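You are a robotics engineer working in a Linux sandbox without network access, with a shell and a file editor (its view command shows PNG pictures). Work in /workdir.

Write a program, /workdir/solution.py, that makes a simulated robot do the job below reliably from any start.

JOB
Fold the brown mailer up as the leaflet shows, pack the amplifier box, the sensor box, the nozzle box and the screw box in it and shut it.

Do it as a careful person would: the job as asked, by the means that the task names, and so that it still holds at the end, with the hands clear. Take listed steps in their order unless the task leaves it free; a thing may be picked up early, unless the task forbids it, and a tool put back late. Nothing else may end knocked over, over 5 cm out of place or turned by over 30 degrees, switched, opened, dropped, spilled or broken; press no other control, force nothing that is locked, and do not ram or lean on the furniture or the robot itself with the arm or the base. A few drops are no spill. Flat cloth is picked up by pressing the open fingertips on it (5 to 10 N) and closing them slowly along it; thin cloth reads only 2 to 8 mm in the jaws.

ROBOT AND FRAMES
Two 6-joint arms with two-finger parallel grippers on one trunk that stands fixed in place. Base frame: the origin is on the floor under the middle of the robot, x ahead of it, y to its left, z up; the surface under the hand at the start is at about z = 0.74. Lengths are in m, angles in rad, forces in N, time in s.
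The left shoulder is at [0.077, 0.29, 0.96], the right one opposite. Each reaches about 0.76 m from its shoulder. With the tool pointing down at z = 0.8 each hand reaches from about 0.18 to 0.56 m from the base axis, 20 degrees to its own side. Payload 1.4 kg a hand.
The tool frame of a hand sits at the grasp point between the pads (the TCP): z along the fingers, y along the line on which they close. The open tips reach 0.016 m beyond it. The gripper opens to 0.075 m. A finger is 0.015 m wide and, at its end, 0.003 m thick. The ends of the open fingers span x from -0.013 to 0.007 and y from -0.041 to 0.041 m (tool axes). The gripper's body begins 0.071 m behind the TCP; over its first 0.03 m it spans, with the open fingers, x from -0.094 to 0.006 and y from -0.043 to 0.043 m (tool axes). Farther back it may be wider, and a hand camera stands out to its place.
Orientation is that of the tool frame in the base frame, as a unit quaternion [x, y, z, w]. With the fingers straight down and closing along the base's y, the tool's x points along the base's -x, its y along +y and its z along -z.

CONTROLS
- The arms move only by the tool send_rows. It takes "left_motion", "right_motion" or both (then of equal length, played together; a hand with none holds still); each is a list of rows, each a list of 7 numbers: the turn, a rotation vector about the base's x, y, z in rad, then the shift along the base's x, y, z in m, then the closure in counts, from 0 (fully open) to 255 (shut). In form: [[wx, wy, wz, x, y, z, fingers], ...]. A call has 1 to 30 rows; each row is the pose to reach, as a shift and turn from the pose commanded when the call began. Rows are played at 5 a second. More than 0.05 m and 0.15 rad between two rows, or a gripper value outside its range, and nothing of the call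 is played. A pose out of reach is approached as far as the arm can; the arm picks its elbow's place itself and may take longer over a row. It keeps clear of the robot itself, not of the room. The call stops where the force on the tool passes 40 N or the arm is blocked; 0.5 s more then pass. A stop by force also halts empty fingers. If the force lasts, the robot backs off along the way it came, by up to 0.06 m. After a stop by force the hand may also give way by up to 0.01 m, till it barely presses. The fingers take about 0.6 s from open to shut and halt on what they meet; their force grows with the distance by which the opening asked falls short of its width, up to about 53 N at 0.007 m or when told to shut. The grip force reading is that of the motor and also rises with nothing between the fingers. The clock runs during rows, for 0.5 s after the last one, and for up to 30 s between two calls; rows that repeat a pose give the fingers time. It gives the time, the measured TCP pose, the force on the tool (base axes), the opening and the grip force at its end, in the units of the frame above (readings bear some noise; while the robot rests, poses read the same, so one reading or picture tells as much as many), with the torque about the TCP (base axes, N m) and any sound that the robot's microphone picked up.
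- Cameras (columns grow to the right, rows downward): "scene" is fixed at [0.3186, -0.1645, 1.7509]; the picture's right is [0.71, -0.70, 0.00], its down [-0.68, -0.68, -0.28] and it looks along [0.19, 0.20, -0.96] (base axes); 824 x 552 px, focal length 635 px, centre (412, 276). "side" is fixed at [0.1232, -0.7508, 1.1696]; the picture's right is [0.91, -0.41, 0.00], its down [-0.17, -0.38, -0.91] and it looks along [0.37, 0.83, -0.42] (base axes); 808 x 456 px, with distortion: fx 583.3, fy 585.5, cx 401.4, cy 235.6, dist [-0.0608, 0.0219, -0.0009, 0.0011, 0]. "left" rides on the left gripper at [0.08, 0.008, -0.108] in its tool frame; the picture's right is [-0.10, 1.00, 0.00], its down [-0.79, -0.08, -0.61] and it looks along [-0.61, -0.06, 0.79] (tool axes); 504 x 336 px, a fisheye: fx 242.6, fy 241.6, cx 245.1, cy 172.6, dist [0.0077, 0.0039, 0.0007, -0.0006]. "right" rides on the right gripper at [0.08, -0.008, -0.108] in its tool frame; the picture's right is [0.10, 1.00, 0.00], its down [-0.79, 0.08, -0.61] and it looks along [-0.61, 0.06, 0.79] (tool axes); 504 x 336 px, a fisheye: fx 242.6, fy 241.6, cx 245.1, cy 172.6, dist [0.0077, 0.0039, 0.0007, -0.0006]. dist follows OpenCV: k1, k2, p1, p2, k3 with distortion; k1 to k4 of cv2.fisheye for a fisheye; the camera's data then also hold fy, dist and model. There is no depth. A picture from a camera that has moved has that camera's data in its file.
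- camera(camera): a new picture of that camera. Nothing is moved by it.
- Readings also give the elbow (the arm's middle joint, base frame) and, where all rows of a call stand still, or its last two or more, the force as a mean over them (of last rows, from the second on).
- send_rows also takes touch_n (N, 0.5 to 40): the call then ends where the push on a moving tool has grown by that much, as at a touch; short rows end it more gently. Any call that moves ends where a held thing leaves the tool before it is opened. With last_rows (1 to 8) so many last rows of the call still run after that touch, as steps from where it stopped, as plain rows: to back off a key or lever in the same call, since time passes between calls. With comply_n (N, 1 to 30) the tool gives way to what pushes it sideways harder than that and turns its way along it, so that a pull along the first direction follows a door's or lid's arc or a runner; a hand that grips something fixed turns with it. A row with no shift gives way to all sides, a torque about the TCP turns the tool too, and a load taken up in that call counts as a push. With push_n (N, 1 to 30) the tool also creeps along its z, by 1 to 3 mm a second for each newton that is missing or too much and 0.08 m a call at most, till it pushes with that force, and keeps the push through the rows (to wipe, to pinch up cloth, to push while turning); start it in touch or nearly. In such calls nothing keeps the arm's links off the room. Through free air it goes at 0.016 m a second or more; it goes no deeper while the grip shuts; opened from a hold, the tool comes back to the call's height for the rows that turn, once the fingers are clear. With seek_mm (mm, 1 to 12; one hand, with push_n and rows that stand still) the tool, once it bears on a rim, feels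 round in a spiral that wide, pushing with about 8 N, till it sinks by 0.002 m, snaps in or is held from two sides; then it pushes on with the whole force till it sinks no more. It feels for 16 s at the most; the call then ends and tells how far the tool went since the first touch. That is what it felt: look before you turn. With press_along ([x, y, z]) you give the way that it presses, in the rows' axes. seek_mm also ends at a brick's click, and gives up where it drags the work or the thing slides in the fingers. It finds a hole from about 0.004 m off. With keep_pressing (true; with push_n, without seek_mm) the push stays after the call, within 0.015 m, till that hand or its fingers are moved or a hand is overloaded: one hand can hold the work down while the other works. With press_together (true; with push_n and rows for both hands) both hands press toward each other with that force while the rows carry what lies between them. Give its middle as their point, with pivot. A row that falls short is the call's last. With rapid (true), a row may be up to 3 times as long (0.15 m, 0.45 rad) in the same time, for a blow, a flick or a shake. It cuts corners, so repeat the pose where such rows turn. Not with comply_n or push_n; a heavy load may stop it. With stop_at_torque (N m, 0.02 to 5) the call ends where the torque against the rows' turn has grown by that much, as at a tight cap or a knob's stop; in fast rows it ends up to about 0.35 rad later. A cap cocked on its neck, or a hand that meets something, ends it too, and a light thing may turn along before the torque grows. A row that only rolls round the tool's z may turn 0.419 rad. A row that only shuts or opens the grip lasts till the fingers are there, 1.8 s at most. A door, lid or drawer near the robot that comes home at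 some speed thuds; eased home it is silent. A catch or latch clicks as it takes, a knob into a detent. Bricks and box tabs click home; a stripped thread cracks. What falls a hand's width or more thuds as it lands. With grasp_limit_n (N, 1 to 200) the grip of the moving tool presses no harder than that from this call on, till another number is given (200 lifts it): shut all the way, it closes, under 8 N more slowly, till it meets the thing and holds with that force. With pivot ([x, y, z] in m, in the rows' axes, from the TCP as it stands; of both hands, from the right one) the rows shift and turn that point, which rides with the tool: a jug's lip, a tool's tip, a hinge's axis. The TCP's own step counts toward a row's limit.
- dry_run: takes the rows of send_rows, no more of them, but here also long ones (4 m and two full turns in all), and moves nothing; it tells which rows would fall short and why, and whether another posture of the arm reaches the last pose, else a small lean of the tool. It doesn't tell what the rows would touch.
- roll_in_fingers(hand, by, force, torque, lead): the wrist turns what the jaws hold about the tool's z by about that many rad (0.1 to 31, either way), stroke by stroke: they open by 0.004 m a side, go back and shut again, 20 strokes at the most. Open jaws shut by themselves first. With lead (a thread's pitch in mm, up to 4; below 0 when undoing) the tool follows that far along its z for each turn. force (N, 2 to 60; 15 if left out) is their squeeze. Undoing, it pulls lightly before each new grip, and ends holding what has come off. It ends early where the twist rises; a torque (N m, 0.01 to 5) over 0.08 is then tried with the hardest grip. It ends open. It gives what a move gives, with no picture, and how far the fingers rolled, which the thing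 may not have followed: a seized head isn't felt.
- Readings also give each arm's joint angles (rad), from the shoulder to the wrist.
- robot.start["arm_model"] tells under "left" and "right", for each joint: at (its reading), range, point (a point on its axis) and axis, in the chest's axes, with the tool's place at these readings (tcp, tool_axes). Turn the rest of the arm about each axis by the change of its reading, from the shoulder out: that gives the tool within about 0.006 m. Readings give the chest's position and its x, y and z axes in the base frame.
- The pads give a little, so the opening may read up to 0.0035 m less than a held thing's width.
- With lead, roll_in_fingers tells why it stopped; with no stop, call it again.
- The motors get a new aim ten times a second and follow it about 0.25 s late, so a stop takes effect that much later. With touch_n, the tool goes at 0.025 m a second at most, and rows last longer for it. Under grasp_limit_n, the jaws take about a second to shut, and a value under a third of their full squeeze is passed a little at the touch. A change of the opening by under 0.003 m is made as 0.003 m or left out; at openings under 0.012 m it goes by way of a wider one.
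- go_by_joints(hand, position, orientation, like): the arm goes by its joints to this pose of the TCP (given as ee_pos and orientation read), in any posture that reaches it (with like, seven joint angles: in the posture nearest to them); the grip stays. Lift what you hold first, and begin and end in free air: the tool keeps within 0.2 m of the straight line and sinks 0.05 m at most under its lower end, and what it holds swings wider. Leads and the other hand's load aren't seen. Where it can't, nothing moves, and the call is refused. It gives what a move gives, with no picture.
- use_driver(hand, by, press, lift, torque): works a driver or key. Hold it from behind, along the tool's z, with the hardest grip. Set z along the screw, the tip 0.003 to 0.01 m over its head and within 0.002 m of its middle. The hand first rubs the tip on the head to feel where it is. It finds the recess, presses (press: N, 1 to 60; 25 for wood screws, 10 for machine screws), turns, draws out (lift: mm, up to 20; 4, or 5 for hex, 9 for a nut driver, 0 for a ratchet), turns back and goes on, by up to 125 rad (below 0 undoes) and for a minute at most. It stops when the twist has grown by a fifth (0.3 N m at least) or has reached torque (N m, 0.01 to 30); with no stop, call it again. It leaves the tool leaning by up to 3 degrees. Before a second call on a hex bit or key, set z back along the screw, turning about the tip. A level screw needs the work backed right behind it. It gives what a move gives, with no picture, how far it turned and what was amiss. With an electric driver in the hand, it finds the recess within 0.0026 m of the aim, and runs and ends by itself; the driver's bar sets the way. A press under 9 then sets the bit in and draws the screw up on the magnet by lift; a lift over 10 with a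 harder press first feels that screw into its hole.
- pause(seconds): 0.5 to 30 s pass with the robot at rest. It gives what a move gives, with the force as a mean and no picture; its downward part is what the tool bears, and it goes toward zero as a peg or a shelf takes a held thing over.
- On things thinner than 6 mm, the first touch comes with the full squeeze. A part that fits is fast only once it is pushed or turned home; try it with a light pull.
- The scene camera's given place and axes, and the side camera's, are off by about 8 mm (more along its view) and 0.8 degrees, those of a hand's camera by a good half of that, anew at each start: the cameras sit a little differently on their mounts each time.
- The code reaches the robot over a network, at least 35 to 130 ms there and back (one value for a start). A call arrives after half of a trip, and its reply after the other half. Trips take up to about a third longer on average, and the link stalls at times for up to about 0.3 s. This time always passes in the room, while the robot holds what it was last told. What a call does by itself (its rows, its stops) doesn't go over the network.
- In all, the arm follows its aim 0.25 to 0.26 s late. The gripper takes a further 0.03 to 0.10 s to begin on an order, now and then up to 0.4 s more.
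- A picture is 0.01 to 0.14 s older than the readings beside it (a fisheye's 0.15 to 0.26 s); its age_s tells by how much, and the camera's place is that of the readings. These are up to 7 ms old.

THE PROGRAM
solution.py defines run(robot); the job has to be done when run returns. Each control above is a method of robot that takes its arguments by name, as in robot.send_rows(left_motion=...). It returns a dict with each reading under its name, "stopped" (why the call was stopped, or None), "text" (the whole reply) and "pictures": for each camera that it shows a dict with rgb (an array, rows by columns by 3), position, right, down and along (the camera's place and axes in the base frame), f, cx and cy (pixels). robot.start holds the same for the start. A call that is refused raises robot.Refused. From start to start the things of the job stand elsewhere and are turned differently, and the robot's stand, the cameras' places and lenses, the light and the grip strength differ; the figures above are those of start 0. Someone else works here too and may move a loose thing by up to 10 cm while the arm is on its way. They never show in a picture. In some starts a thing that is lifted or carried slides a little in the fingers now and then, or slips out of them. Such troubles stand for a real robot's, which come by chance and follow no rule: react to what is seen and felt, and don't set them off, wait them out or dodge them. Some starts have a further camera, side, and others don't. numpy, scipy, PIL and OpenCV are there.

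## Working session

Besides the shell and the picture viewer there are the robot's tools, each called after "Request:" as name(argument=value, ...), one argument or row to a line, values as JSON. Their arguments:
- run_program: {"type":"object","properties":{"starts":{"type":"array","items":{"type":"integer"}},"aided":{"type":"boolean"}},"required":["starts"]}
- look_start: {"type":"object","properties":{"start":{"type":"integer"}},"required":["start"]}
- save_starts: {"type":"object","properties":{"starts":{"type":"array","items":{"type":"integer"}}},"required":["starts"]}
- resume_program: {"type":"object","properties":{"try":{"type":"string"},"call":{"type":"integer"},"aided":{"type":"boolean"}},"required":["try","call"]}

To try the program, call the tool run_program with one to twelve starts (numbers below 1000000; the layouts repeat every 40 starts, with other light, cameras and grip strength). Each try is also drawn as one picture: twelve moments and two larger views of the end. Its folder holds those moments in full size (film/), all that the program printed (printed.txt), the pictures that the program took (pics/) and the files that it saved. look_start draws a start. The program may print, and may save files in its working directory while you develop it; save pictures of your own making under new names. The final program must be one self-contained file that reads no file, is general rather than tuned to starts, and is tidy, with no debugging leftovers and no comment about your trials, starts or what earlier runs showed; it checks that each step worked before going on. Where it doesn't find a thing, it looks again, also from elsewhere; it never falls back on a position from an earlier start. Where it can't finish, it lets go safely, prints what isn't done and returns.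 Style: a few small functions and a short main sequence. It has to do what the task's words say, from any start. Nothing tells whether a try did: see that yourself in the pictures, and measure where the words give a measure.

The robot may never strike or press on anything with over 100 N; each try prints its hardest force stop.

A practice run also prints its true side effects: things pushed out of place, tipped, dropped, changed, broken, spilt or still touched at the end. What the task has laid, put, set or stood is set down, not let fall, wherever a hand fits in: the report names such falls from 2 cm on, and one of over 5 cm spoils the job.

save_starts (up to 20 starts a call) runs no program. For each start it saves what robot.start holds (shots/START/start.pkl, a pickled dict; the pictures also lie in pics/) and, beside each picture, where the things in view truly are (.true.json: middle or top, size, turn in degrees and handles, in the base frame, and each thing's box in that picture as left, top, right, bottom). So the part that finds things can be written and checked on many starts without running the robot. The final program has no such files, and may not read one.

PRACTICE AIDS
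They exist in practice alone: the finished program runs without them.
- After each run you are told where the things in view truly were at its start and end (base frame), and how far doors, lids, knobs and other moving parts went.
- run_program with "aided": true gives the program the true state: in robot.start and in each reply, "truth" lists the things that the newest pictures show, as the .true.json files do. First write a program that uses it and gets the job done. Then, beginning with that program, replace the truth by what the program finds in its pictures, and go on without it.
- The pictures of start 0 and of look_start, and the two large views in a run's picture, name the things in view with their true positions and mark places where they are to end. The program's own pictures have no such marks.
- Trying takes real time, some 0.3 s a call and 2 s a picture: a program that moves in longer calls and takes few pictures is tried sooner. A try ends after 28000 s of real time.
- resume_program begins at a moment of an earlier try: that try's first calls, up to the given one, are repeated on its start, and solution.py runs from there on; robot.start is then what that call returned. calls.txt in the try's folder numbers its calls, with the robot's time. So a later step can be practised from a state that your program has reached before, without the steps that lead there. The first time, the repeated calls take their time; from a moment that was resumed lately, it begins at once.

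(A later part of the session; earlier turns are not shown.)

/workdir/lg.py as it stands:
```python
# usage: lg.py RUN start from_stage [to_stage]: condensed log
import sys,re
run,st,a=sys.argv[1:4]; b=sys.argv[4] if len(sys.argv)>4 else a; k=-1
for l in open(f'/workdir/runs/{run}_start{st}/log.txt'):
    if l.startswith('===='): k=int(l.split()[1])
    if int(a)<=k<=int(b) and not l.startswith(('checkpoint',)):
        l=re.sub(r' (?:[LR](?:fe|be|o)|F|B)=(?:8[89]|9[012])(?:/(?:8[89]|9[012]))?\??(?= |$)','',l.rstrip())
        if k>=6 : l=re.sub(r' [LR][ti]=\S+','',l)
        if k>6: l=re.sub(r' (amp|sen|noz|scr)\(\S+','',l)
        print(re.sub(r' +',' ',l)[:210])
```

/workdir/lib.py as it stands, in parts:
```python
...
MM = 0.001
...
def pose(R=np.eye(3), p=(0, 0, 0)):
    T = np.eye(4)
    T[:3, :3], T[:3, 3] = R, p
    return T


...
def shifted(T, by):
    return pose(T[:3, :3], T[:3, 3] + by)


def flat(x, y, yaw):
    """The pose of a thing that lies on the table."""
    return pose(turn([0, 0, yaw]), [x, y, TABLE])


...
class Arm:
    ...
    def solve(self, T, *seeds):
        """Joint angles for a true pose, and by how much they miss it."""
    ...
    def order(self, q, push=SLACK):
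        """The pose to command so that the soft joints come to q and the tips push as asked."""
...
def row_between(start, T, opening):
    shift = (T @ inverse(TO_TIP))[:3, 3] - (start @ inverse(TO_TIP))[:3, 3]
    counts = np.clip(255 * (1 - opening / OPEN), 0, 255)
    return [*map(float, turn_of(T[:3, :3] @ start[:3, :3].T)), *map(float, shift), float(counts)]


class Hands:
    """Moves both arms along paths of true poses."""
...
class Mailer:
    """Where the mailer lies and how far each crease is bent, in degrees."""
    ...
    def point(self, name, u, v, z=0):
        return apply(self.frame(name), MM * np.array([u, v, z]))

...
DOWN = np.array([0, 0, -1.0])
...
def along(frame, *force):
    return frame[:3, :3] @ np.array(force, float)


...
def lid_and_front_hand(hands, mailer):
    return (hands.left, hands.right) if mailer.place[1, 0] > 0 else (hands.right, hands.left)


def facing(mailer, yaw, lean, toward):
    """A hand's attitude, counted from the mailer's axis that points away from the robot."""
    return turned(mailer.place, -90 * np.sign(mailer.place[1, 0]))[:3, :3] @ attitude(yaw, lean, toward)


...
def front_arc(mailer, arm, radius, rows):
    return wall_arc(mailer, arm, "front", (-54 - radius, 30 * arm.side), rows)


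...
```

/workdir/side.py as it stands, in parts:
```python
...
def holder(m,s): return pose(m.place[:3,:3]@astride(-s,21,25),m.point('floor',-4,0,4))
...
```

```bash
cd /workdir; for s in 2 4 7 9 10; do echo "--- $s"; python3 lg.py 098 $s 3 | cut -c1-200 | head -16; done; grep -n "def fold_front" -A28 src_ctx12/g_fold.py
```

```text
--- 2
==== 3 raise_front t 347 real 797
[158] lifted: Rbe=-45 B=84 lid=-25 Lbe=-45 flap=-2 | ([0.447, 0.038, 0.801], -86.0, 16)
[161] propped: Rbe=-45? B=94 lid=-23 Lbe=-45? flap=-2 | ([0.45, 0.034, 0.748], -86.0, 6)
[164] held: F=11 Rbe=-45 B=93 lid=-23 Lbe=-45? flap=-2? | ([0.45, 0.033, 0.741], -86.0, 0)
 right tip [-17.2 -19.2 -1.1] goal [-18.2 -14. 4. ] F [-3.9 4.6 19.8] w 0.0 g 41.8 rot 0.8
[166] half: F=95 Rbe=-45 B=93 lid=-23 Lbe=-45? flap=-2? | ([0.45, 0.033, 0.741], -86.0, 0)
 left tip [-48.5 20.5 57.4] goal [-62.7 24.8 46.5] F [-3.8 5.3 -2.3] w 0.0 g 42.4 rot 3.5
 right tip [-16.7 -18.4 -0.9] goal [-18.2 -14. 4. ] F [-2.2 2.2 19.8] w 0.0 g 42.1 rot 0.8
[170] 139: Rfe=-9 Lfe=-9 F=140 Rbe=-45 B=93 lid=-23 Lbe=-45 flap=-2? | ([0.45, 0.033, 0.741], -86.0, 0)
 left tip [-19.6 18.2 27.2] goal [-19.5 25.9 32.8] F [-3.6 -2.1 14.5] w 0.0 g 42.0 rot 1.6
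 right tip [ 8.7 -19.1 0.2] goal [ 10.8 -13.3 4. ] F [-0.6 2.4 21.3] w 0.0 g 41.8 rot 0.9
[174] flat: Rfe=-78 Lfe=-78 F=162 Rbe=-45? B=93 lid=-23 Lbe=-45 flap=-2 | ([0.45, 0.033, 0.741], -86.0, 0)
 left tip [-12.1 17.1 11.2] goal [-11.3 26.2 30.5] F [-2.6 -0.2 20.5] w 0.0 g 41.8 rot 2.1
[178] SEE q0.99 [450.9 28.1] -86.0 err [-0.1 -0.9] -0.0 F=98/98? B=95/93? lid=-23/-23? Lfe=-44/-44? Rfe=-44/-44? Lbe=-47/-45? Rbe=-46/-45?
--- 4
==== 3 raise_front t 355 real 848
[168] lifted: Lbe=-45 Rbe=-45 B=84 lid=-25 flap=-3 | ([0.433, -0.043, 0.801], 88.0, 16)
[171] propped: Lbe=-45? Rbe=-45? B=94 lid=-23 flap=-2 | ([0.433, -0.037, 0.747], 88.0, 6)
[174] held: Lbe=-45 F=9 Rbe=-45? B=94 lid=-23 flap=-2? | ([0.433, -0.036, 0.741], 88.0, 0)
 left tip [-22. 14.4 2.6] goal [-23.1 10.5 4. ] F [ 0.3 0.3 20.3] w 0.0 g 45.3 rot 0.5
[176] half: Lbe=-45 Rbe=-45? B=94 lid=-23 flap=-2? | ([0.433, -0.036, 0.741], 88.0, 0)
 left tip [-21.6 14.4 2.5] goal [-23.1 10.5 4. ] F [ 1.3 1. 21.2] w 0.0 g 45.5 rot 0.6
 right tip [-55.4 -25. 50. ] goal [-67.3 -28.6 46.5] F [-3.9 -3.2 -2.9] w 0.0 g 0.0 rot 2.3
[180] 139: Rfe=-5 Lfe=-5 Lbe=-45 F=138 Rbe=-45? B=94 lid=-23 flap=-2? | ([0.433, -0.036, 0.741], 88.0, 0)
 left tip [ 4.9 16.3 2.5] goal [ 5.9 10. 4. ] F [ 3.9 1.3 20.3] w 0.0 g 45.4 rot 0.8
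 right tip [-26.5 -23.4 23.2] goal [-24.1 -29.4 32.8] F [-3.7 3.3 12.7] w 0.0 g 0.1 rot 1.0
[184] flat: Rfe=-76 Lfe=-76 Lbe=-45? F=162 Rbe=-45? B=94 lid=-23 flap=-2 | ([0.433, -0.036, 0.741], 88.0, 0)
 right tip [-19.5 -22.1 9.1] goal [-15.9 -29.6 30.5] F [-2.9 -1.2 20.4] w 0.0 g 0.1 rot 2.2
[188] SEE q0.95 [435.5 -24.4] 89.0 err [3.5 0.6] -0.0 F=97/97? B=94/93? lid=-24/-23? Lfe=-42/-43? Rfe=-43/-43? Lbe=-46/-45? Rbe=-44/-45?
--- 7
==== 3 raise_front t 283 real 759
[141] lifted: flap=-1 lid=-24 B=83 Lbe=-45 Rbe=-45? F=1 | ([0.443, -0.054, 0.802], 89.0, 14)
[144] propped: flap=-1 lid=-22 B=94 Lbe=-45? Rbe=-45? F=1 | ([0.444, -0.05, 0.747], 89.0, 6)
[147] held: flap=-1? lid=-22 B=93 Lbe=-45 Rbe=-45? F=12 | ([0.443, -0.049, 0.741], 89.0, 0)
 left tip [-14. 14.4 -1. ] goal [-15.5 10.7 4. ] F [-2.2 -1.6 19.7] w 0.0 g 40.5 rot 0.5
[149] half: flap=-1? lid=-22 B=93 Lbe=-45 Rbe=-45? F=98 | ([0.444, -0.048, 0.741], 90.0, 0)
 left tip [-14.4 15.7 -1.2] goal [-16.3 12. 4. ] F [-1.6 -1.3 19.7] w 0.0 g 40.2 rot 0.5
 right tip [-45.3 -23.8 58.9] goal [-60.9 -26.7 46.5] F [-3.7 -5.8 -2.1] w 0.0 g 39.8 rot 3.5
[153] 139: flap=-1? lid=-22 B=93 Lbe=-45 Rbe=-45 Lfe=-15 F=143 Rfe=-15 | ([0.444, -0.049, 0.741], 90.0, 0)
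 left tip [12.1 17.5 -0.6] goal [13.7 11.2 4. ] F [ 3.5 3.1 18.7] w 0.0 g 39.9 rot 0.9
 right tip [-15.3 -19.7 28.2] goal [-16.7 -28. 32.8] F [-4.9 8.5 14.4] w 0.0 g 39.9 rot 2.0
[157] flat: flap=-1 lid=-22 B=93 Lbe=-45? Rbe=-45 Lfe=-78 F=163 Rfe=-78 | ([0.444, -0.048, 0.741], 90.0, 0)
 right tip [ -9.1 -19.3 12.9] goal [ -9.5 -28.2 30.5] F [-3.2 0.6 21.2] w 0.0 g 39.9 rot 2.1
[161] SEE q0.98 [444.7 -41.7] 90.7 err [-1.3 2.3] -0.3 F=98/98? B=88/93? lid=-16/-22? Lfe=-48/-45? Rfe=-45/-45? Lbe=-44/-45? Rbe=-42/-45?
--- 9
==== 3 raise_front t 332 real 903
[165] lifted: F=1 B=84 Lbe=-45 Rbe=-45 lid=-24 flap=-3 | ([0.439, 0.037, 0.799], -88.0, 16)
[168] propped: F=1 B=94 Lbe=-45? Rbe=-45? lid=-22 flap=-2 | ([0.44, 0.032, 0.746], -88.0, 5)
[171] held: F=9 B=93 Lbe=-45? Rbe=-45 lid=-22 flap=-2? | ([0.44, 0.03, 0.741], -88.0, 0)
 right tip [-19.4 -13.3 0.5] goal [-23. -10.7 4. ] F [ 0.3 0.4 20.2] w 0.0 g 43.0 rot 0.7
[173] half: B=93 Lbe=-45? Rbe=-45 lid=-22 flap=-2? | ([0.44, 0.029, 0.741], -88.0, 0)
 left tip [-55.6 24.9 56.6] goal [-67.9 28.8 46.5] F [-2. -4.7 0.4] w 0.0 g 42.4 rot 2.9
 right tip [-20. -13.3 0.3] goal [-24. -10.7 4. ] F [ 0.4 -0.5 20.7] w 0.0 g 41.9 rot 0.7
[177] 139: F=137 Lfe=-4 Rfe=-4 B=93 Lbe=-45 Rbe=-45 lid=-22 flap=-2? | ([0.44, 0.029, 0.741], -89.0, 0)
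 left tip [-26.2 23.4 22.4] goal [-25.3 28.9 32.8] F [-2.5 -4.2 11.7] w 0.0 g 42.3 rot 1.1
 right tip [ 2.9 -16. 0.6] goal [ 5.2 -10.3 4. ] F [ 0.3 0.4 19.3] w 0.0 g 42.2 rot 1.0
[181] flat: F=161 Lfe=-73 Rfe=-73 B=93 Lbe=-45 Rbe=-45? lid=-22 flap=-2 | ([0.44, 0.029, 0.741], -89.0, 0)
 left tip [-18.5 22.3 7.8] goal [-17. 29.1 30.5] F [-3.1 -0.7 19.1] w 0.0 g 42.3 rot 1.7
[185] SEE q0.93 [439.4 18.8] -89.0 err [ 1.4 -0.2] -0.0 F=97/96? B=95/93? lid=-23/-22? Lfe=-40/-40? Rfe=-40/-40? Lbe=-46/-45? Rbe=-45/-45?
--- 10
==== 3 raise_front t 363 real 897
[168] lifted: Rbe=-45 Lbe=-45 B=83 lid=-24 flap=-2 | ([0.438, 0.049, 0.805], -88.0, 14)
[171] propped: Rbe=-45? Lbe=-45? B=94 lid=-22 flap=-2 | ([0.44, 0.046, 0.747], -88.0, 5)
[174] held: F=10 Rbe=-45 Lbe=-45? B=93 lid=-22 flap=-2? | ([0.439, 0.044, 0.741], -88.0, 0)
 right tip [-22.3 -16.7 -0.1] goal [-22.1 -12. 4. ] F [ 2.1 -1.4 19.9] w 0.0 g 39.0 rot 0.8
[176] half: Rbe=-45 Lbe=-45? B=93 lid=-22 flap=-2? | ([0.44, 0.044, 0.741], -88.0, 0)
 left tip [-56.1 22.2 48.3] goal [-66.2 26.3 46.5] F [-4.2 8.4 -5.5] w 0.0 g 39.7 rot 2.2
 right tip [-22.3 -17.5 -0.1] goal [-22.2 -13. 4. ] F [ 0.1 -1.8 21. ] w 0.0 g 39.6 rot 0.6
[180] 139: Lfe=-9 F=140 Rbe=-45 Lbe=-45? Rfe=-9 B=93 lid=-22 flap=-2? | ([0.44, 0.044, 0.741], -88.0, 0)
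 left tip [-27.8 19. 22.7] goal [-23. 27. 32.8] F [-4.5 0.4 10.8] w 0.0 g 39.3 rot 1.9
 right tip [ 3.9 -19.7 0.3] goal [ 6.8 -12.6 4. ] F [-0.3 0. 21.2] w 0.0 g 40.1 rot 1.0
[184] flat: Lfe=-76 F=162 Rbe=-45? Lbe=-44 Rfe=-76 B=93 lid=-22 flap=-2 | ([0.44, 0.034, 0.741], -88.0, 0)
 left tip [-23.1 18.8 9.1] goal [-24.8 27.5 30.5] F [-2.8 -1.1 20.1] w 0.0 g 39.5 rot 1.9
[188] SEE q0.98 [440.5 31.4] -89.2 err [-0.5 1.4] -0.2 F=97/97? B=99/93? lid=-31/-22? Lfe=-41/-43? Rfe=-44/-43? Lbe=-44/-44? Rbe=-49/-44?
177:def fold_front(hands, mailer):
178-    lifter, arm = lid_and_front_hand(hands, mailer)
179-    spot = lambda r: (-54 - r, -30 * lifter.side)
180-    slope = 90 - mailer.angles["back"] - mailer.angles["lid"]
181-    grip = pose(turn(mailer.place[:3, 1] * np.radians(slope)) @ facing(mailer, 0, 10, 0), mailer.point("flap", 240, 0, 1.5))
182-    hands.travel({lifter: [(above(back_off(grip, 50), 20), OPEN)],
183-                arm: [(wall_arc(mailer, arm, "front", spot(110), [(25, 60, 0, 0)])[0][0], SHUT)]})
184-    hands.move({lifter: [grip, SHUT, grip, above(grip, 70)]})
185-    dbg(hands, 'lifted')
186-    hands.move({arm: wall_arc(mailer, arm, "front", spot(80), [(4, 60, 0, 0)])
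187-                + wall_arc(mailer, arm, "front", spot(30), [(10, 60, 0, 0)])}, speed=0.08)
188-    hands.move({lifter: [above(grip, 4), 0.03, OPEN, back_off(grip, 60)]})
189-    dbg(hands, 'propped')
190-    mailer = Mailer(shifted(mailer.place, along(mailer.place, 0.017, 0, 0)), mailer.angles)
191-    hold = pose(facing(mailer, 0, 25, 0), mailer.point("floor", 9, 10 * lifter.side, 4))
192-    hands.move({lifter: [(above(hold, 230), SHUT), above(hold, 30)]})
193-    hands.move({lifter: [above(hold, 24), above(hold, 20), above(hold, 17), *landing(hold), 17 * DOWN]}, speed=0.07)
194-    dbg(hands, 'held')
195-    hands.move({arm: wall_arc(mailer, arm, "front", spot(46), [(15, 60, 3, 0), (25, 60, 6, 0), (37, 60, 7, 0)] + RISE + [(139, 44, 13, 0.45)])}, speed=0.07)
196-    dbg(hands, '130')
197-    hands.move({lifter: [SLACK, above(lifter.goal, 230)]})
198-    flatten_wall(hands, mailer, arm, "front", spot(51))
199-    park(hands)
200-
201-
202-def turn_upright(hands, mailer, place):
203-    """Lift the mailer by its tuck flap and set it down at this place."""
204-    arm = lid_and_front_hand(hands, mailer)[0]
205-
```

```bash
cd /workdir; cat exp.py mk.py; cat src/e_model.py; sed -n 1,200p src/d_calib.py | grep -n "^def \|^class " ; grep -n "def park" -B2 -A45 src/d_calib.py
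```

```text
import traceback,time
UNTIL=99
def run(robot):
    t0=time.time(); k=-1; steps=list(STEPS.values())
    try:
        if 'CKPT' in globals():
            H,X=load(robot); eye,m,first=X['eye'],X['m'],min(8,X['stage'])
        else:
            H=Hands(Spy(robot)); view,blank=calibrate(H); eye=Eye(H,view,blank); m=Mailer(blank); first=0
            print('table',eye.table[0]/MM)
        for k in range(first,min(UNTIL,len(steps))):
            save(H,str(k),eye=eye,m=m,stage=k); print('====',k,steps[k].__name__,'t %.0f real %.0f'%(H.robot.time,time.time()-t0))
            m=steps[k](H,eye,m)
        save(H,str(k+1),eye=eye,m=m,stage=k+1); say('END',re.sub(r' [LR]\w+=\S+','',LOG[-2])[:200])
    except Exception as e:
        print(traceback.format_exc()); say('FAILED',k,repr(e)[:200])
    finally:
        flush(); say('real %.0f'%(time.time()-t0),'troubles',[l[18:].split(' at ')[0]+':'+l.split('>')[-1][:60] for l in LOG if l.startswith('TROUBLE')])
# usage: mk.py exp.py [checkpoint.pkl ...]
import sys,glob,base64,zlib,pickle
s=''.join(open(f).read() for f in sorted(glob.glob('/workdir/src/[a-z]_*.py')))
open('/workdir/lib.py','w').write(s+open('/workdir/src/dev.py').read())
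if len(sys.argv)>1:
    s+=open('/workdir/src/dev.py').read()
    if len(sys.argv)>2:
        bs=[open(f,'rb').read() for f in sys.argv[2:]]
        s+=f"CKPT={[base64.b64encode(zlib.compress(b)) for b in bs]!r}\n"; print('resume at call',[pickle.loads(b)['n'] for b in bs])
    s+=open(sys.argv[1]).read(); compile(s,'s','exec'); open('/workdir/solution.py','w').write(s)
# ---------------------------------------------------------------- the mailer's panels

def mirrored(half):
    return half + [(u, -v) for u, v in reversed(half)]


def panel_table():
    """Each panel's parent, a point of its crease, its outward direction and its outline, in mm."""
    panels = {
        "floor": (None, (0, 0), (1, 0), mirrored([(-54, 93.2), (54, 93.2)])),
        "front": ("floor", (-54, 0), (-1, 0), mirrored([(-101.5, 0.1), (-104, 6.5), (-111.7, 9.5), (-111.7, 90), (-54, 90)])),
        "back": ("floor", (54, 0), (1, 0), mirrored([(54, 90), (112, 90)])),
        "lid": ("back", (112, 0), (1, 0), mirrored([(112, 82), (217, 82)])),
        "flap": ("lid", (217, 0), (1, 0), mirrored([(217, 78.5), (250, 78.5), (263.5, 73), (270, 58)]))}
    ear = [(57, 90), (57, 136), (61, 140.5), (94, 140.5), (108, 116), (110, 90)]
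    for name, parent, hinge, outline in (
            ("front ear", "front", 90, [(-u, v) for u, v in ear]),
            ("back ear", "back", 90, ear),
            ("wing", "lid", 82, [(114.5, 82), (117, 94), (122, 104), (131, 114), (143, 123), (159, 132),
                                 (194, 132), (209.5, 84.5), (209.5, 82)]),
            ("outer", "floor", 93.2, [(-55.3, 93.2), (-55.3, 151.3), (55.3, 151.3), (55.3, 93.2)]),
            ("top", "outer", 151.3, [(-51.5, 151.3), (-51.5, 158.1), (51.5, 158.1), (51.5, 151.3)]),
            ("inner", "top", 158.1, [(-51.3, 158.1), (-48.8, 214.5), (48.8, 214.5), (51.3, 158.1)])):
        for side in (1, -1):
            panels[name, side] = (parent if parent in panels else (parent, side), (0, side * hinge), (0, side),
                                  [(u, side * v) for u, v in outline])
    return panels


PANELS = panel_table()
CORNERS = {name: MM * np.array([(u, v, z) for u, v in panel[3] for z in (0, 3)]) for name, panel in PANELS.items()}


@lru_cache(maxsize=1000)
def crease(name, degrees):
    _, point, (du, dv), _ = PANELS[name]
    return about(np.r_[point, 1.5] * MM, [dv, -du, 0], np.radians(degrees))


class Mailer:
    """Where the mailer lies and how far each crease is bent, in degrees."""

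    def __init__(self, place, angles=None):
        self.place, self.angles = place, {name: 0.0 for name in PANELS} | (angles or {})

    def bent(self, angles):
        return Mailer(self.place, self.angles | angles)

    def frame(self, name):
        """What takes a panel's points from where they lie in the flat blank to where they are."""
        parent = PANELS[name][0]
        return self.frame(parent) @ crease(name, self.angles[name]) if parent else self.place

    def solids(self):
        return [apply(self.frame(name), corners) for name, corners in CORNERS.items()]

    def point(self, name, u, v, z=0):
        return apply(self.frame(name), MM * np.array([u, v, z]))

    def outward(self, name):
        return self.frame(name)[:3, :2] @ PANELS[name][2]

    def normal(self, name):
        """The way a panel moves as it is folded."""
        return self.frame(name)[:3, 2]
13:def rest_pose(arm):
17:def park(hands, *arms):
23:def draw_back(hands):
34:def attempt(hands, step, *arguments):
48:def find_apex(views, guess):
61:def fit_lens(views, nominal):
70:def reach_margin(arm, T):
79:def look_poses(arm, blank):
88:def survey(hands, arm, blank):
108:def sightings(arm, shots, blank):
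120:def fit_arms(seen, blank):
149:def see_blank(hands):
161:def calibrate(hands):
15-
16-
17:def park(hands, *arms):
18-    """Lift the hands and take them aside, out of the cameras' way."""
19-    arms = arms or hands.both
20-    hands.travel({arm: [at_least(arm.goal, 0.18), rest_pose(arm)] for arm in arms})
21-
22-
23-def draw_back(hands):
24-    """Let go and take the hands out of the work along their fingers, the one that holds it down last."""
25-    for arm in sorted(hands.both, key=lambda arm: -arm.push[2]):
26-        arm.bearing = FINGERTIPS
27-        if arm.goal[2, 3] < TABLE + 0.3 and gap(arm.goal, rest_pose(arm))[0] > 0.1:
28-            opening = min(OPEN, arm.width + 0.02 * (arm.opening < arm.width - MM))
29-            for step in ((SLACK, opening), above(back_off(arm.goal, 70), 15)):
30-                with suppress(Stopped):
31-                    hands.move({arm: [step]}, grasp_limit_n=200)
32-
33-
34-def attempt(hands, step, *arguments):
35-    """Do a step and take the hands aside. Returns whether it went through."""
36-    try:
37-        step(hands, *arguments)
38-    except Failed as trouble:
39-        print('TROUBLE', step, repr(trouble)[:150])
40-        dbg(hands, 'trouble', ('scene',))
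41-        draw_back(hands)
42-        return False
43-    finally:
44-        park(hands)
45-    return True
46-
47-
48-def find_apex(views, guess):
49-    """The pixel of a fingertip's point, which stays dark in all of a hand's pictures."""
50-    grey = np.median([v.grey for v in views], 0)
51-    column, row = np.int32(guess)
52-    patch = cv2.resize(grey[row - 16:row + 20, column - 16:column + 16], None, fx=8, fy=8,
53-                       interpolation=cv2.INTER_CUBIC)
54-    dark = patch < (np.percentile(patch, 4) + np.percentile(patch, 70)) / 2
55-    _, labels, stats, _ = cv2.connectedComponentsWithStats(np.uint8(dark))
56-    rows, columns = np.nonzero(labels == 1 + stats[1:, cv2.CC_STAT_AREA].argmax())
57-    top = rows < rows.min() + 12
58-    return np.array([column - 16 + (columns[top].mean() + 0.5) / 8, row - 16 + rows.min() / 8])
59-
60-
61-def fit_lens(views, nominal):
62-    """The hand camera's true pose on the hand, from where it sees the open fingertips."""
```

```bash
cd /workdir; python3 lg.py 098 2 5 | cut -c1-200 | grep -v " tip " | head -40;  python3 lg.py 098 2 7 | cut -c1-200 | head -30; cat src/j_close.py
```

```text
==== 5 roll_sides t 621 real 1134
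[229] lifted: Ri=7 Rt=13 Lfe=94 Ro=11 Rbe=86? lid=-24 flap=-2? | ([0.412, -0.003, 0.741], -1.0, 0)
[233] tucked: Ri=85 Rt=72 Lfe=94 F=80 lid=-24? flap=-2? | ([0.412, -0.004, 0.741], -2.0, 0)
[236] pinched: Ri=112 Rt=68 Lfe=94 F=82 lid=-24? flap=-2? | ([0.412, -0.005, 0.741], -1.0, 0)
[238] pressed 23: Ri=112 Rt=69 Lfe=94 F=82 lid=-24? flap=-2? | ([0.412, -0.005, 0.741], -1.0, 0)
[240] pressed 31: Ri=111 Rt=69 Lfe=94 F=82 lid=-24? flap=-2? | ([0.412, -0.005, 0.741], -1.0, 0)
[242] pressed 37: Ri=111 Rt=69 Lfe=94 F=82 lid=-24? flap=-2? | ([0.412, -0.005, 0.741], -1.0, 0)
[244] pressed 36: Ri=111 Rt=69 Lfe=94 F=82 lid=-24? flap=-2? | ([0.412, -0.005, 0.741], -1.0, 0)
[246] pressed 37: Ri=111 Rt=69 Lfe=94 F=82 lid=-24? flap=-2? | ([0.412, -0.005, 0.741], -1.0, 0)
TROUBLE <function roll_side at 0x7fade937d6c0> Failed('the tabs have not clicked in')
[249] trouble: Ri=65 Rfe=87 Rt=39 Lfe=94? Ro=52 F=82? Rbe=87 lid=-24? flap=-2? | ([0.411, -0.005, 0.741], -1.0, 0)
[255] SEE q0.98 [409.2 -6. ] -1.3 err [-1.8 -1. ] -0.3 F=83/82? lid=-26/-24? Lfe=90/94? Rfe=90/87? Rbe=90/87? Ro=50/52? Rt=45/39? Ri=20/65?
[262] tucked: Ri=91 Rfe=112 Rt=26 Lfe=94 F=84 Lo=1 lid=-24? flap=-2? | ([0.412, -0.006, 0.741], -1.0, 0)
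 STOP 263 send_rows stopped in row 4 (left hand): the force on the tool passed its limit at 40
TROUBLE <function roll_side at 0x7fade937d6c0> Stopped('stopped in row 4 (left hand): the force on the tool passed its limit at 40 N (the readings are from after the stop); the commanded pose is no
[264] trouble: Ri=85 Rfe=117 Rt=32 Lfe=94 F=86 lid=-24? flap=-2? | ([0.413, -0.005, 0.741], 0.0, 0)
[272] SEE q0.98 [403.4 5.2] -4.3 err [ 0.4 -2.8] 0.7 F=84/86? lid=-23/-24? Lfe=90/94? Ro=52/89? Rt=45/39? Ri=20/66?
[279] tucked: Ri=84 Rfe=116 Rt=33 Lfe=94 Ro=84 F=87 lid=-24? Lbe=87 flap=-2? | ([0.403, 0.008, 0.741], -4.0, 0)
[282] pinched: Ri=124 Rt=55 Lfe=94 lid=-24? Lbe=87 flap=-2? | ([0.411, 0.006, 0.741], -1.0, 0)
[284] pressed 23: Ri=118 Rt=62 Lfe=94 lid=-24? Lbe=87 flap=-2? | ([0.41, 0.006, 0.741], -1.0, 0)
[286] pressed 31: Ri=114 Rt=66 Lfe=94 lid=-24? Lbe=87 flap=-2? | ([0.41, 0.006, 0.741], -1.0, 0)
 STOP 287 send_rows stopped in row 5 (right hand): the arm was blocked; the commanded pose is n
[288] pressed 27: Ri=114 Rt=66 Lfe=94 lid=-24? Lbe=87 flap=-2? | ([0.417, 0.007, 0.743], -4.0, 1)
 TXT 289 ['heard: click, click']
[290] pressed 35: Ri=97 Rt=83 Lfe=94 lid=-24? Lbe=87 flap=-2? | ([0.416, 0.007, 0.741], -3.0, 0)
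[296] SEE q0.99 [409.6 8. ] -2.8 err [ 0.6 -2. ] 0.2 lid=-26/-24? Lfe=90/94? Lbe=90/87? Rt=90/89? Ri=90/90?
[305] lifted: Ri=90 Rt=89 Lfe=94? Lo=13 Lt=15 Li=6 lid=-24? Lbe=87? flap=-2? | ([0.41, 0.011, 0.741], -3.0, 0)
[309] tucked: Ri=90 Rt=89 Lt=94 Li=67 lid=-24? flap=-2? | ([0.409, 0.011, 0.741], -3.0, 0)
[312] pinched: Ri=90 Rt=89 Lt=96 Li=65 lid=-24? flap=-2? | ([0.409, 0.013, 0.741], -4.0, 0)
[314] pressed 23: Ri=90 Rt=89 Lt=89 Li=74 lid=-24? flap=-2? | ([0.409, 0.014, 0.741], -4.0, 0)
[316] pressed 31: Ri=90 Rt=89 Lt=90 Li=74 lid=-24? flap=-2? | ([0.409, 0.014, 0.741], -4.0, 0)
[318] pressed 36: Ri=90 Rt=89 Lt=90 Li=74 lid=-24? flap=-2? | ([0.409, 0.014, 0.741], -4.0, 0)
 STOP 319 send_rows stopped in row 5 (left hand): the arm was blocked; the commanded pose is no
[320] pressed 32: Ri=90 Rt=89? Lt=89 Li=75 lid=-24? flap=-2? | ([0.409, 0.013, 0.742], -4.0, 1)
 STOP 321 send_rows stopped in row 10 (left hand): the force on the tool passed its limit at 44
[322] pressed 28: Ri=90 Rt=89? Lt=85 Li=81 lid=-24? flap=-2? | ([0.413, 0.01, 0.743], -4.0, 1)
 STOP 323 send_rows stopped in row 3 (left hand): the held thing left the tool; the commanded p
TROUBLE <function roll_side at 0x7fade937d6c0> Failed('the tabs have not clicked in')
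[326] trouble: Ri=90 Rt=89 Lt=70 Li=108 lid=-24? flap=-2? | ([0.409, 0.005, 0.741], -4.0, 0)
[334] SEE q0.99 [409.6 2.7] -3.3 err [ 0.6 -2.3] 0.7 lid=-23/-25? Lt=90/70? Rt=90/89? Li=90/108? Ri=90/90?
==== 7 turn_wings_in t 1132 real 1715
[422] wrenched: Rw=111 lid=-19 flap=-2 | ([0.41, 0.003, 0.742], -3.0, 0)
 left tip [-55.6 47.4 42.5] goal [-53.7 46.6 47. ] F [ 2.1 0.1 13.1] w 2.4 g 58.0 rot 0.6
[426] flat: Rw=172 lid=-15 flap=-2 | ([0.415, 0.008, 0.741], 0.0, 0)
 left tip [-56.2 47.1 42.1] goal [-56.2 44.4 47. ] F [ 0.4 0.9 13.3] w 2.7 g 57.9 rot 2.3
 right tip [ 69.1 -74.5 121.5] goal [ 59.8 -60.5 111.8] F [-8.8 -8.9 3.8] w 3.4 g 49.9 rot 2.2
[430] SEE q0.99 [412.9 5.2] -1.8 err [-0.1 -1.8] 0.2 lid=-24/-23? Rw=90/91?
[436] wrenched: Rw=91? lid=-19 Lw=111 flap=-2? | ([0.412, 0.007, 0.741], -2.0, 0)
 right tip [-55.3 -55.5 42.1] goal [-52.8 -50. 47. ] F [-2.3 -1. 14.7] w 2.4 g 58.7 rot 1.1
 STOP 439 send_rows stopped in row 13 (left hand): the held thing left the tool; the commanded
[441] flat: Rw=91 lid=-16 Lw=172 flap=-2 | ([0.418, 0.001, 0.741], -5.0, 0)
 left tip [ 68. 72.8 118.2] goal [ 59.4 57.6 111.8] F [-12.9 5.9 2. ] w 4.1 g 10.3 rot 1.9
 right tip [-56.1 -55.4 41.8] goal [-56.6 -47.2 47. ] F [ 0.5 -1.2 13.6] w 2.4 g 58.0 rot 2.7
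TROUBLE <function fold_wing at 0x7fade937eac0> Failed('the wing is not between the fingers')
[442] trouble: Rw=91 lid=-16 Lw=172 flap=-2 | ([0.418, 0.001, 0.741], -5.0, 0)
 left tip [ 68. 72.8 118.2] goal [ 59.4 57.6 111.8] F [-12.9 5.9 2. ] w 4.1 g 10.3 rot 1.9
 right tip [-56.1 -55.4 41.8] goal [-56.6 -47.2 47. ] F [ 0.5 -1.2 13.6] w 2.4 g 58.0 rot 2.7
[450] SEE q0.99 [416.7 -1.4] -4.5 err [ 0.7 -1.4] 0.5 lid=-24/-22? Lw=99/97? Rw=90/91?
[456] wrenched: Rw=91? lid=-25 Lw=122 flap=-2? | ([0.416, 0.0, 0.741], -5.0, 0)
 right tip [-55.3 -53.8 41.8] goal [-52.8 -49.8 47. ] F [-0.9 -0.1 14.9] w 2.4 g 57.8 rot 1.1
[460] flat: Rw=91 lid=-17 Lw=172 flap=-2 | ([0.42, -0.006, 0.741], -9.0, 0)
 left tip [ 69.5 74.2 120. ] goal [ 59.8 59.2 111.8] F [8.5 8.4 3.5] w 4.4 g 8.5 rot 2.2
 right tip [-54.3 -54.3 41.6] goal [-54.1 -48. 47. ] F [-1.4 -1. 15.2] w 2.7 g 57.9 rot 2.7
TROUBLE <function fold_wing at 0x7fade937eac0> Failed('the wing is not between the fingers')
[461] trouble: Rw=91 lid=-17 Lw=172 flap=-2 | ([0.42, -0.006, 0.741], -9.0, 0)
 left tip [ 69.5 74.2 120. ] goal [ 59.8 59.2 111.8] F [8.5 8.4 3.5] w 4.4 g 8.5 rot 2.2
 right tip [-54.3 -54.3 41.6] goal [-54.1 -48. 47. ] F [-1.4 -1. 15.2] w 2.7 g 57.9 rot 2.7
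[467] SEE q0.99 [418.8 -7.6] -7.3 err [-0.2 -1.6] -0.3 B=86/91? lid=-14/-22? Lw=99/99? Rw=90/91?
[473] wrenched: Rw=91? lid=-24 Lw=123 flap=-2? | ([0.418, -0.006, 0.741], -8.0, 0)
 right tip [-53.9 -54.6 42.3] goal [-52.4 -50.1 47. ] F [-1.1 -1.4 17. ] w 2.4 g 57.8 rot 1.2


# ---------------------------------------------------------------- wings, flap and lid

def sideways(mailer, side, inward, forward, yaw=90):
    """The attitude of a hand that comes from one side, with its closing line across the front wall."""
    return mailer.place[:3, :3] @ turn([0, -np.radians(forward), 0]) @ attitude(-yaw * side, inward, -90 * side)


def near_finger(shape, panel, spot, R, side, opening, force):
    """A waypoint on which the finger nearer to the robot pushes a panel on, and into the jaws once it is past upright."""
    push = force * shape.bent({panel: min(shape.angles[panel], 95)}).normal(panel)
    return pose(R, shape.point(panel, *spot) + R[:, 1] * side * opening * MM / 2), opening * MM, push


def front_grip(mailer, arm):
    return pose(sideways(mailer, arm.side, 57, 0), apply(mailer.place, MM * np.array([-54, 48 * arm.side, 47])))


def hold_front(hands, mailer, arm):
    T = front_grip(mailer, arm)
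    hands.travel({arm: [(above(back_off(T, 130), 60), 0.03), above(back_off(T, 20), 40)]})
    hands.move({arm: [T, SHUT, T, T, 12 * DOWN]}, speed=0.08)
    check_pinch(arm)


def leave_front(hands, mailer, arm):
    T = front_grip(mailer, arm)
    hands.move({arm: [SLACK, 0.025, above(back_off(T, 40), 15), above(back_off(T, 150), 40)]})


# The lid's angle and the wing's or flap's, the opening, the hand's lean inward and forward, its yaw, and the push.
WING = [(-18, 25, 70, 58, -5, 90, 0), (-18, 55, 60, 58, -5, 90, 1), (-18, 80, 45, 58, -8, 90, 3.5), (-20, 105, 47, 58, -10, 90, 5),
        (-20, 125, 39, 58, -12, 90, 6), (-18, 150, 24, 58, -14, 90, 5), (-16, 178, 3, 58, -14, 90, 2)]
WING_BACK = [(-14, 150, 30, 58, -14, 90, 0), (-16, 110, 60, 58, -10, 90, 0), (-18, 70, 60, 58, -5, 90, 0)]
WRENCH = [(-26, 28, 2), (-32, 55, 4), (-38, 80, 5), (-42, 104, 5)]
FLAP = [(-30, 35, 60, 30, 15, 90, 0), (-5, 60, 70, 30, 12, 90, 2), (6, 74, 75, 30, 4, 90, 4.5), (10, 88, 72, 30, -5, 90, 6)]


def lid_path(mailer, side, panel, spot, rows):
    return [near_finger(mailer.bent({"lid": lid, panel: angle}), panel, spot, sideways(mailer, side, *attitude_), side, opening, force)
            for lid, angle, opening, *attitude_, force in rows]


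def wing_grip(mailer, side, lid, angle):
    shape, wing = mailer.bent({"lid": lid, ("wing", side): angle}), ("wing", side)
    R = shape.frame(wing)[:3, :3] @ turn([0, np.pi / 2, 0]) @ attitude(-90 * side, 55, -90 * side)
    return pose(R, shape.point(wing, 156, 97 * side, 1.5))


def bend_wing(hands, mailer, arm):
    """Pinch a wing and wrench it round, so that it stays about half folded."""
    grip = lambda lid, angle: wing_grip(mailer, arm.side, lid, angle)
    first, last = grip(mailer.angles["lid"], 0), grip(-18, 60)
    hands.travel({arm: [(above(back_off(first, 130), 20), OPEN), back_off(first, 60)]})
    hands.move({arm: [first, 0.03, SHUT, first, *[grip(-18, angle) for angle in (20, 45, 70, 92, 112)]]})
    dbg(hands, 'wrenched', ('side', arm.name))
    hands.move({arm: [grip(-18, 85), last, 0.045, back_off(last, 75)]})


def flatten_wing(hands, mailer, arm):
    """Pinch a half folded wing flat on the lid, from where it springs back to a right angle."""
    side = arm.side
    path, back = (lid_path(mailer, side, ("wing", side), (166, 114 * side), rows) for rows in (WING, WING_BACK))
    first, last = path[0][0], back[-1][0]
    hands.travel({arm: [(back_off(first, 50), 0.07)]})
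    hands.move({arm: path}, speed=0.08)
    dbg(hands, 'flat')
    check(arm.grip > 22, "the wing is not between the fingers")
    hands.move({arm: back + [back_off(last, 60), above(back_off(last, 130), 40)]})


def squared(mailer):
    """The mailer with upright walls and the lid's slope as it was seen."""
    seen = mailer.angles
    return Mailer(mailer.place, {"front": 90, "back": 90, "lid": seen["back"] + seen["lid"] - 90, "flap": seen["flap"]})


def fold_wing(hands, mailer, arm):
    mailer, holder = squared(mailer), hands.other(arm)
    hold_front(hands, mailer, holder)
    bend_wing(hands, mailer, arm)
    flatten_wing(hands, mailer, arm)
    leave_front(hands, mailer, holder)


def bend_flap(hands, mailer, arm):
    """Pinch the tuck flap and wrench it round, so that it stays about half folded."""
    def grip(lid, flap, force=0):
        shape, R = mailer.bent({"lid": lid, "flap": flap}), sideways(mailer, arm.side, 28, np.clip(lid + flap, 0, 62))
        return pose(R, shape.point("flap", 232, 33 * arm.side, 1.5)), -force * shape.normal("lid")

    first, last = grip(mailer.angles["lid"], mailer.angles["flap"])[0], grip(-32, 60)[0]
    hands.travel({arm: [(above(back_off(first, 90), 10), OPEN), back_off(first, 60)]})
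    hands.move({arm: [first, 0.03, SHUT, *[grip(*row) for row in WRENCH]]})
    dbg(hands, 'wrenched')
    check_pinch(arm)
    hands.move({arm: [(last, SLACK), 0.05, back_off(last, 70)]})


def v_grip(mailer, side, lid, flap, reach, forward):
    """The pose and opening with which the fingertips hold lid and flap in a V, so far from their crease."""
    shape, R = mailer.bent({"lid": lid, "flap": flap}), sideways(mailer, side, 30, forward)
    tip, across = shape.point("flap", 217 + reach, 30 * side), side * R[:, 1]
    opening = (shape.point("lid", 217, 0) - tip) @ shape.normal("lid") / (across @ shape.normal("lid"))
    return pose(R, tip + across * opening / 2 - 0.004 * R[:, 0]), opening


def felt_v(mailer, arm):
    """The lid's and the flap's angle and how far from their hinges they are held, as the fingertips' places tell."""
    tips = apply(arm.true_pose(), [(0.004, end * arm.side * arm.width / 2, 0) for end in (1, -1)])
    angles, reach = {"lid": 0, "flap": 0}, {}
    for tip, (panel, hinge) in zip(tips, (("lid", 112), ("flap", 217))):
        u, _, z = apply(inverse(mailer.bent(angles).frame(panel)), tip) / MM - [hinge, 0, 1.5]
        reach[panel] = np.hypot(u, z)
        angles[panel] = np.degrees(np.arctan2(z, u) + 1.5 / reach[panel])
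    print('   felt', np.array([*angles.values(), *reach.values()]))
    return angles["lid"], angles["flap"], np.clip(reach["flap"], 25, 48)


def onto_hinge(mailer, T, force):
    return force * unit(mailer.point("lid", 112, 0) - T[:3, 3] + along(mailer.place, 0, apply(inverse(mailer.place), T[:3, 3])[1], 0))


def form_v(hands, mailer, arm):
    """Pull the flap down and pinch it against the lid, in a V so narrow that it cannot slip out."""
    path = lid_path(mailer, arm.side, "flap", (254, 30 * arm.side), FLAP)
    hands.travel({arm: [(above(path[0][0], 45), 0.06)]})
    hands.move({arm: path}, speed=0.08)
    dbg(hands, 'pulled')
    (T, opening), force = v_grip(mailer, arm.side, 17, 106, 36, -12), 7
    for _ in range(4):
        hands.move({arm: [(T, min(opening, arm.width - 0.003), onto_hinge(mailer, T, force) + 1.5 * DOWN), T, T]}, speed=0.05)
        dbg(hands, 'V')
        lid, flap, reach = felt_v(mailer, arm)
        if flap > 128:
            return lid, flap, reach
        (T, opening), force = v_grip(mailer, arm.side, lid, 135, reach, lid - 29), 6 if flap < 120 else 3
    raise Failed("the flap slips out of the fingers")


def push_down_path(mailer, side, reach):
    """The path on which the finger on the flap lets go and the other one pushes the lid shut."""
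    path = []
    for lid, opening, forward, force in ((71, 43, 22, 4), (73, 56, 2, 5), (82, 62, -12, 6), (90, 62, -14, 8), (90, 62, -14, 12)):
        shape, R = mailer.bent({"lid": lid}), sideways(mailer, side, 25, forward)
        finger = shape.point("lid", 217 - reach, 30 * side)
        path.append((pose(R, finger - R[:, 1] * side * opening * MM / 2), opening * MM, force * shape.normal("lid")))
    return path


def shut_lid(hands, mailer, arm):
    """Swing the lid down with its flap held in, till that is behind the front wall."""
    mailer, holder = squared(mailer), hands.other(arm)
    hold_front(hands, mailer, holder)
    bend_flap(hands, mailer, arm)
    lid, flap, reach = form_v(hands, mailer, arm)
    swing = [v_grip(mailer, arm.side, angle, flap, reach, 0.8 * (angle - 29))[0] for angle in np.linspace(lid, 70, 7)]
    hands.move({arm: [(swing[0], 3 * DOWN)]}, speed=0.05)
    leave_front(hands, mailer, holder)
    hands.move({arm: swing[1:]}, speed=0.055)
    dbg(hands, 'in'); felt_v(mailer, arm)
    hands.move({arm: push_down_path(mailer, arm.side, reach + 2)}, speed=0.05)
    dbg(hands, 'shut')
    hands.pause(10)
    hands.move({arm: [SLACK, above(arm.goal, 10)]}, speed=0.03)


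def press_lid(hands, mailer, arm):
    T = at(mailer.place, -30, 0, 61, -90 * arm.side, 20, -90 * arm.side)
    follow(hands, {arm: press_path(T, 12 * DOWN)}, 0.05)
    dbg(hands, 'pressed')
    hands.pause(10)
    hands.move({arm: [SLACK, above(T, 10)]}, speed=0.03)
```

```bash
cd /workdir; cat > e2.py <<'EOF'
def run(robot):
    H=Hands(robot); first=True
    for sgn in (1,-1):
      for x,y in ((.44,-.04*sgn),(.39,-.04*sgn)):
        m=Mailer(flat(x,y,sgn*np.pi/2)); holder,arm=lid_and_front_hand(H,m)
        for (lean,toward,yaw) in ((25,0,0),(35,0,0),(28,-25,0),(37,-20,0),(25,0,25),(25,0,-25)):
          out=[]
          for u,ang,fl,force,dr in ((-20,60,60,10,0),(9,90,58,10,0),(9,115,52,10,.2),(9,130,46,10,.3),(9,139,44,13,.45)):
            T=pose(facing(m,yaw*holder.side,lean,toward*holder.side), m.point('floor',u,10*holder.side,4))
            hq,e1=holder.solve(T); ha=holder.order(hq,17*DOWN)
            F,push=front_arc(m,arm,44,[(ang,fl,force,dr)])[0]
            ds=np.arange(-60,60,4); rows={holder:[],arm:[]}
            for d in ds:
                q,e2=arm.solve(shifted(F,along(m.place,d*MM,0,0)))
                rows[arm].append(row_between(arm.aim,arm.order(q,push),0)); rows[holder].append(row_between(holder.aim,ha,0))
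            r=robot.dry_run(**{a.name+'_motion':rows[a] for a in rows}); t=r['text'] if isinstance(r,dict) else str(r)
            if first: say(t[:900]); first=False
            k=re.search(r'row (\d+)[^;]*meet',t)
            out.append((int(ds[int(k[1])-1]) if k else 99))
            if e1>MM: out.append('reach%.0f'%(e1/MM))
          say(sgn,x,(lean,toward,yaw),out)
EOF
python3 mk.py e2.py
```

```text
(no output)
```

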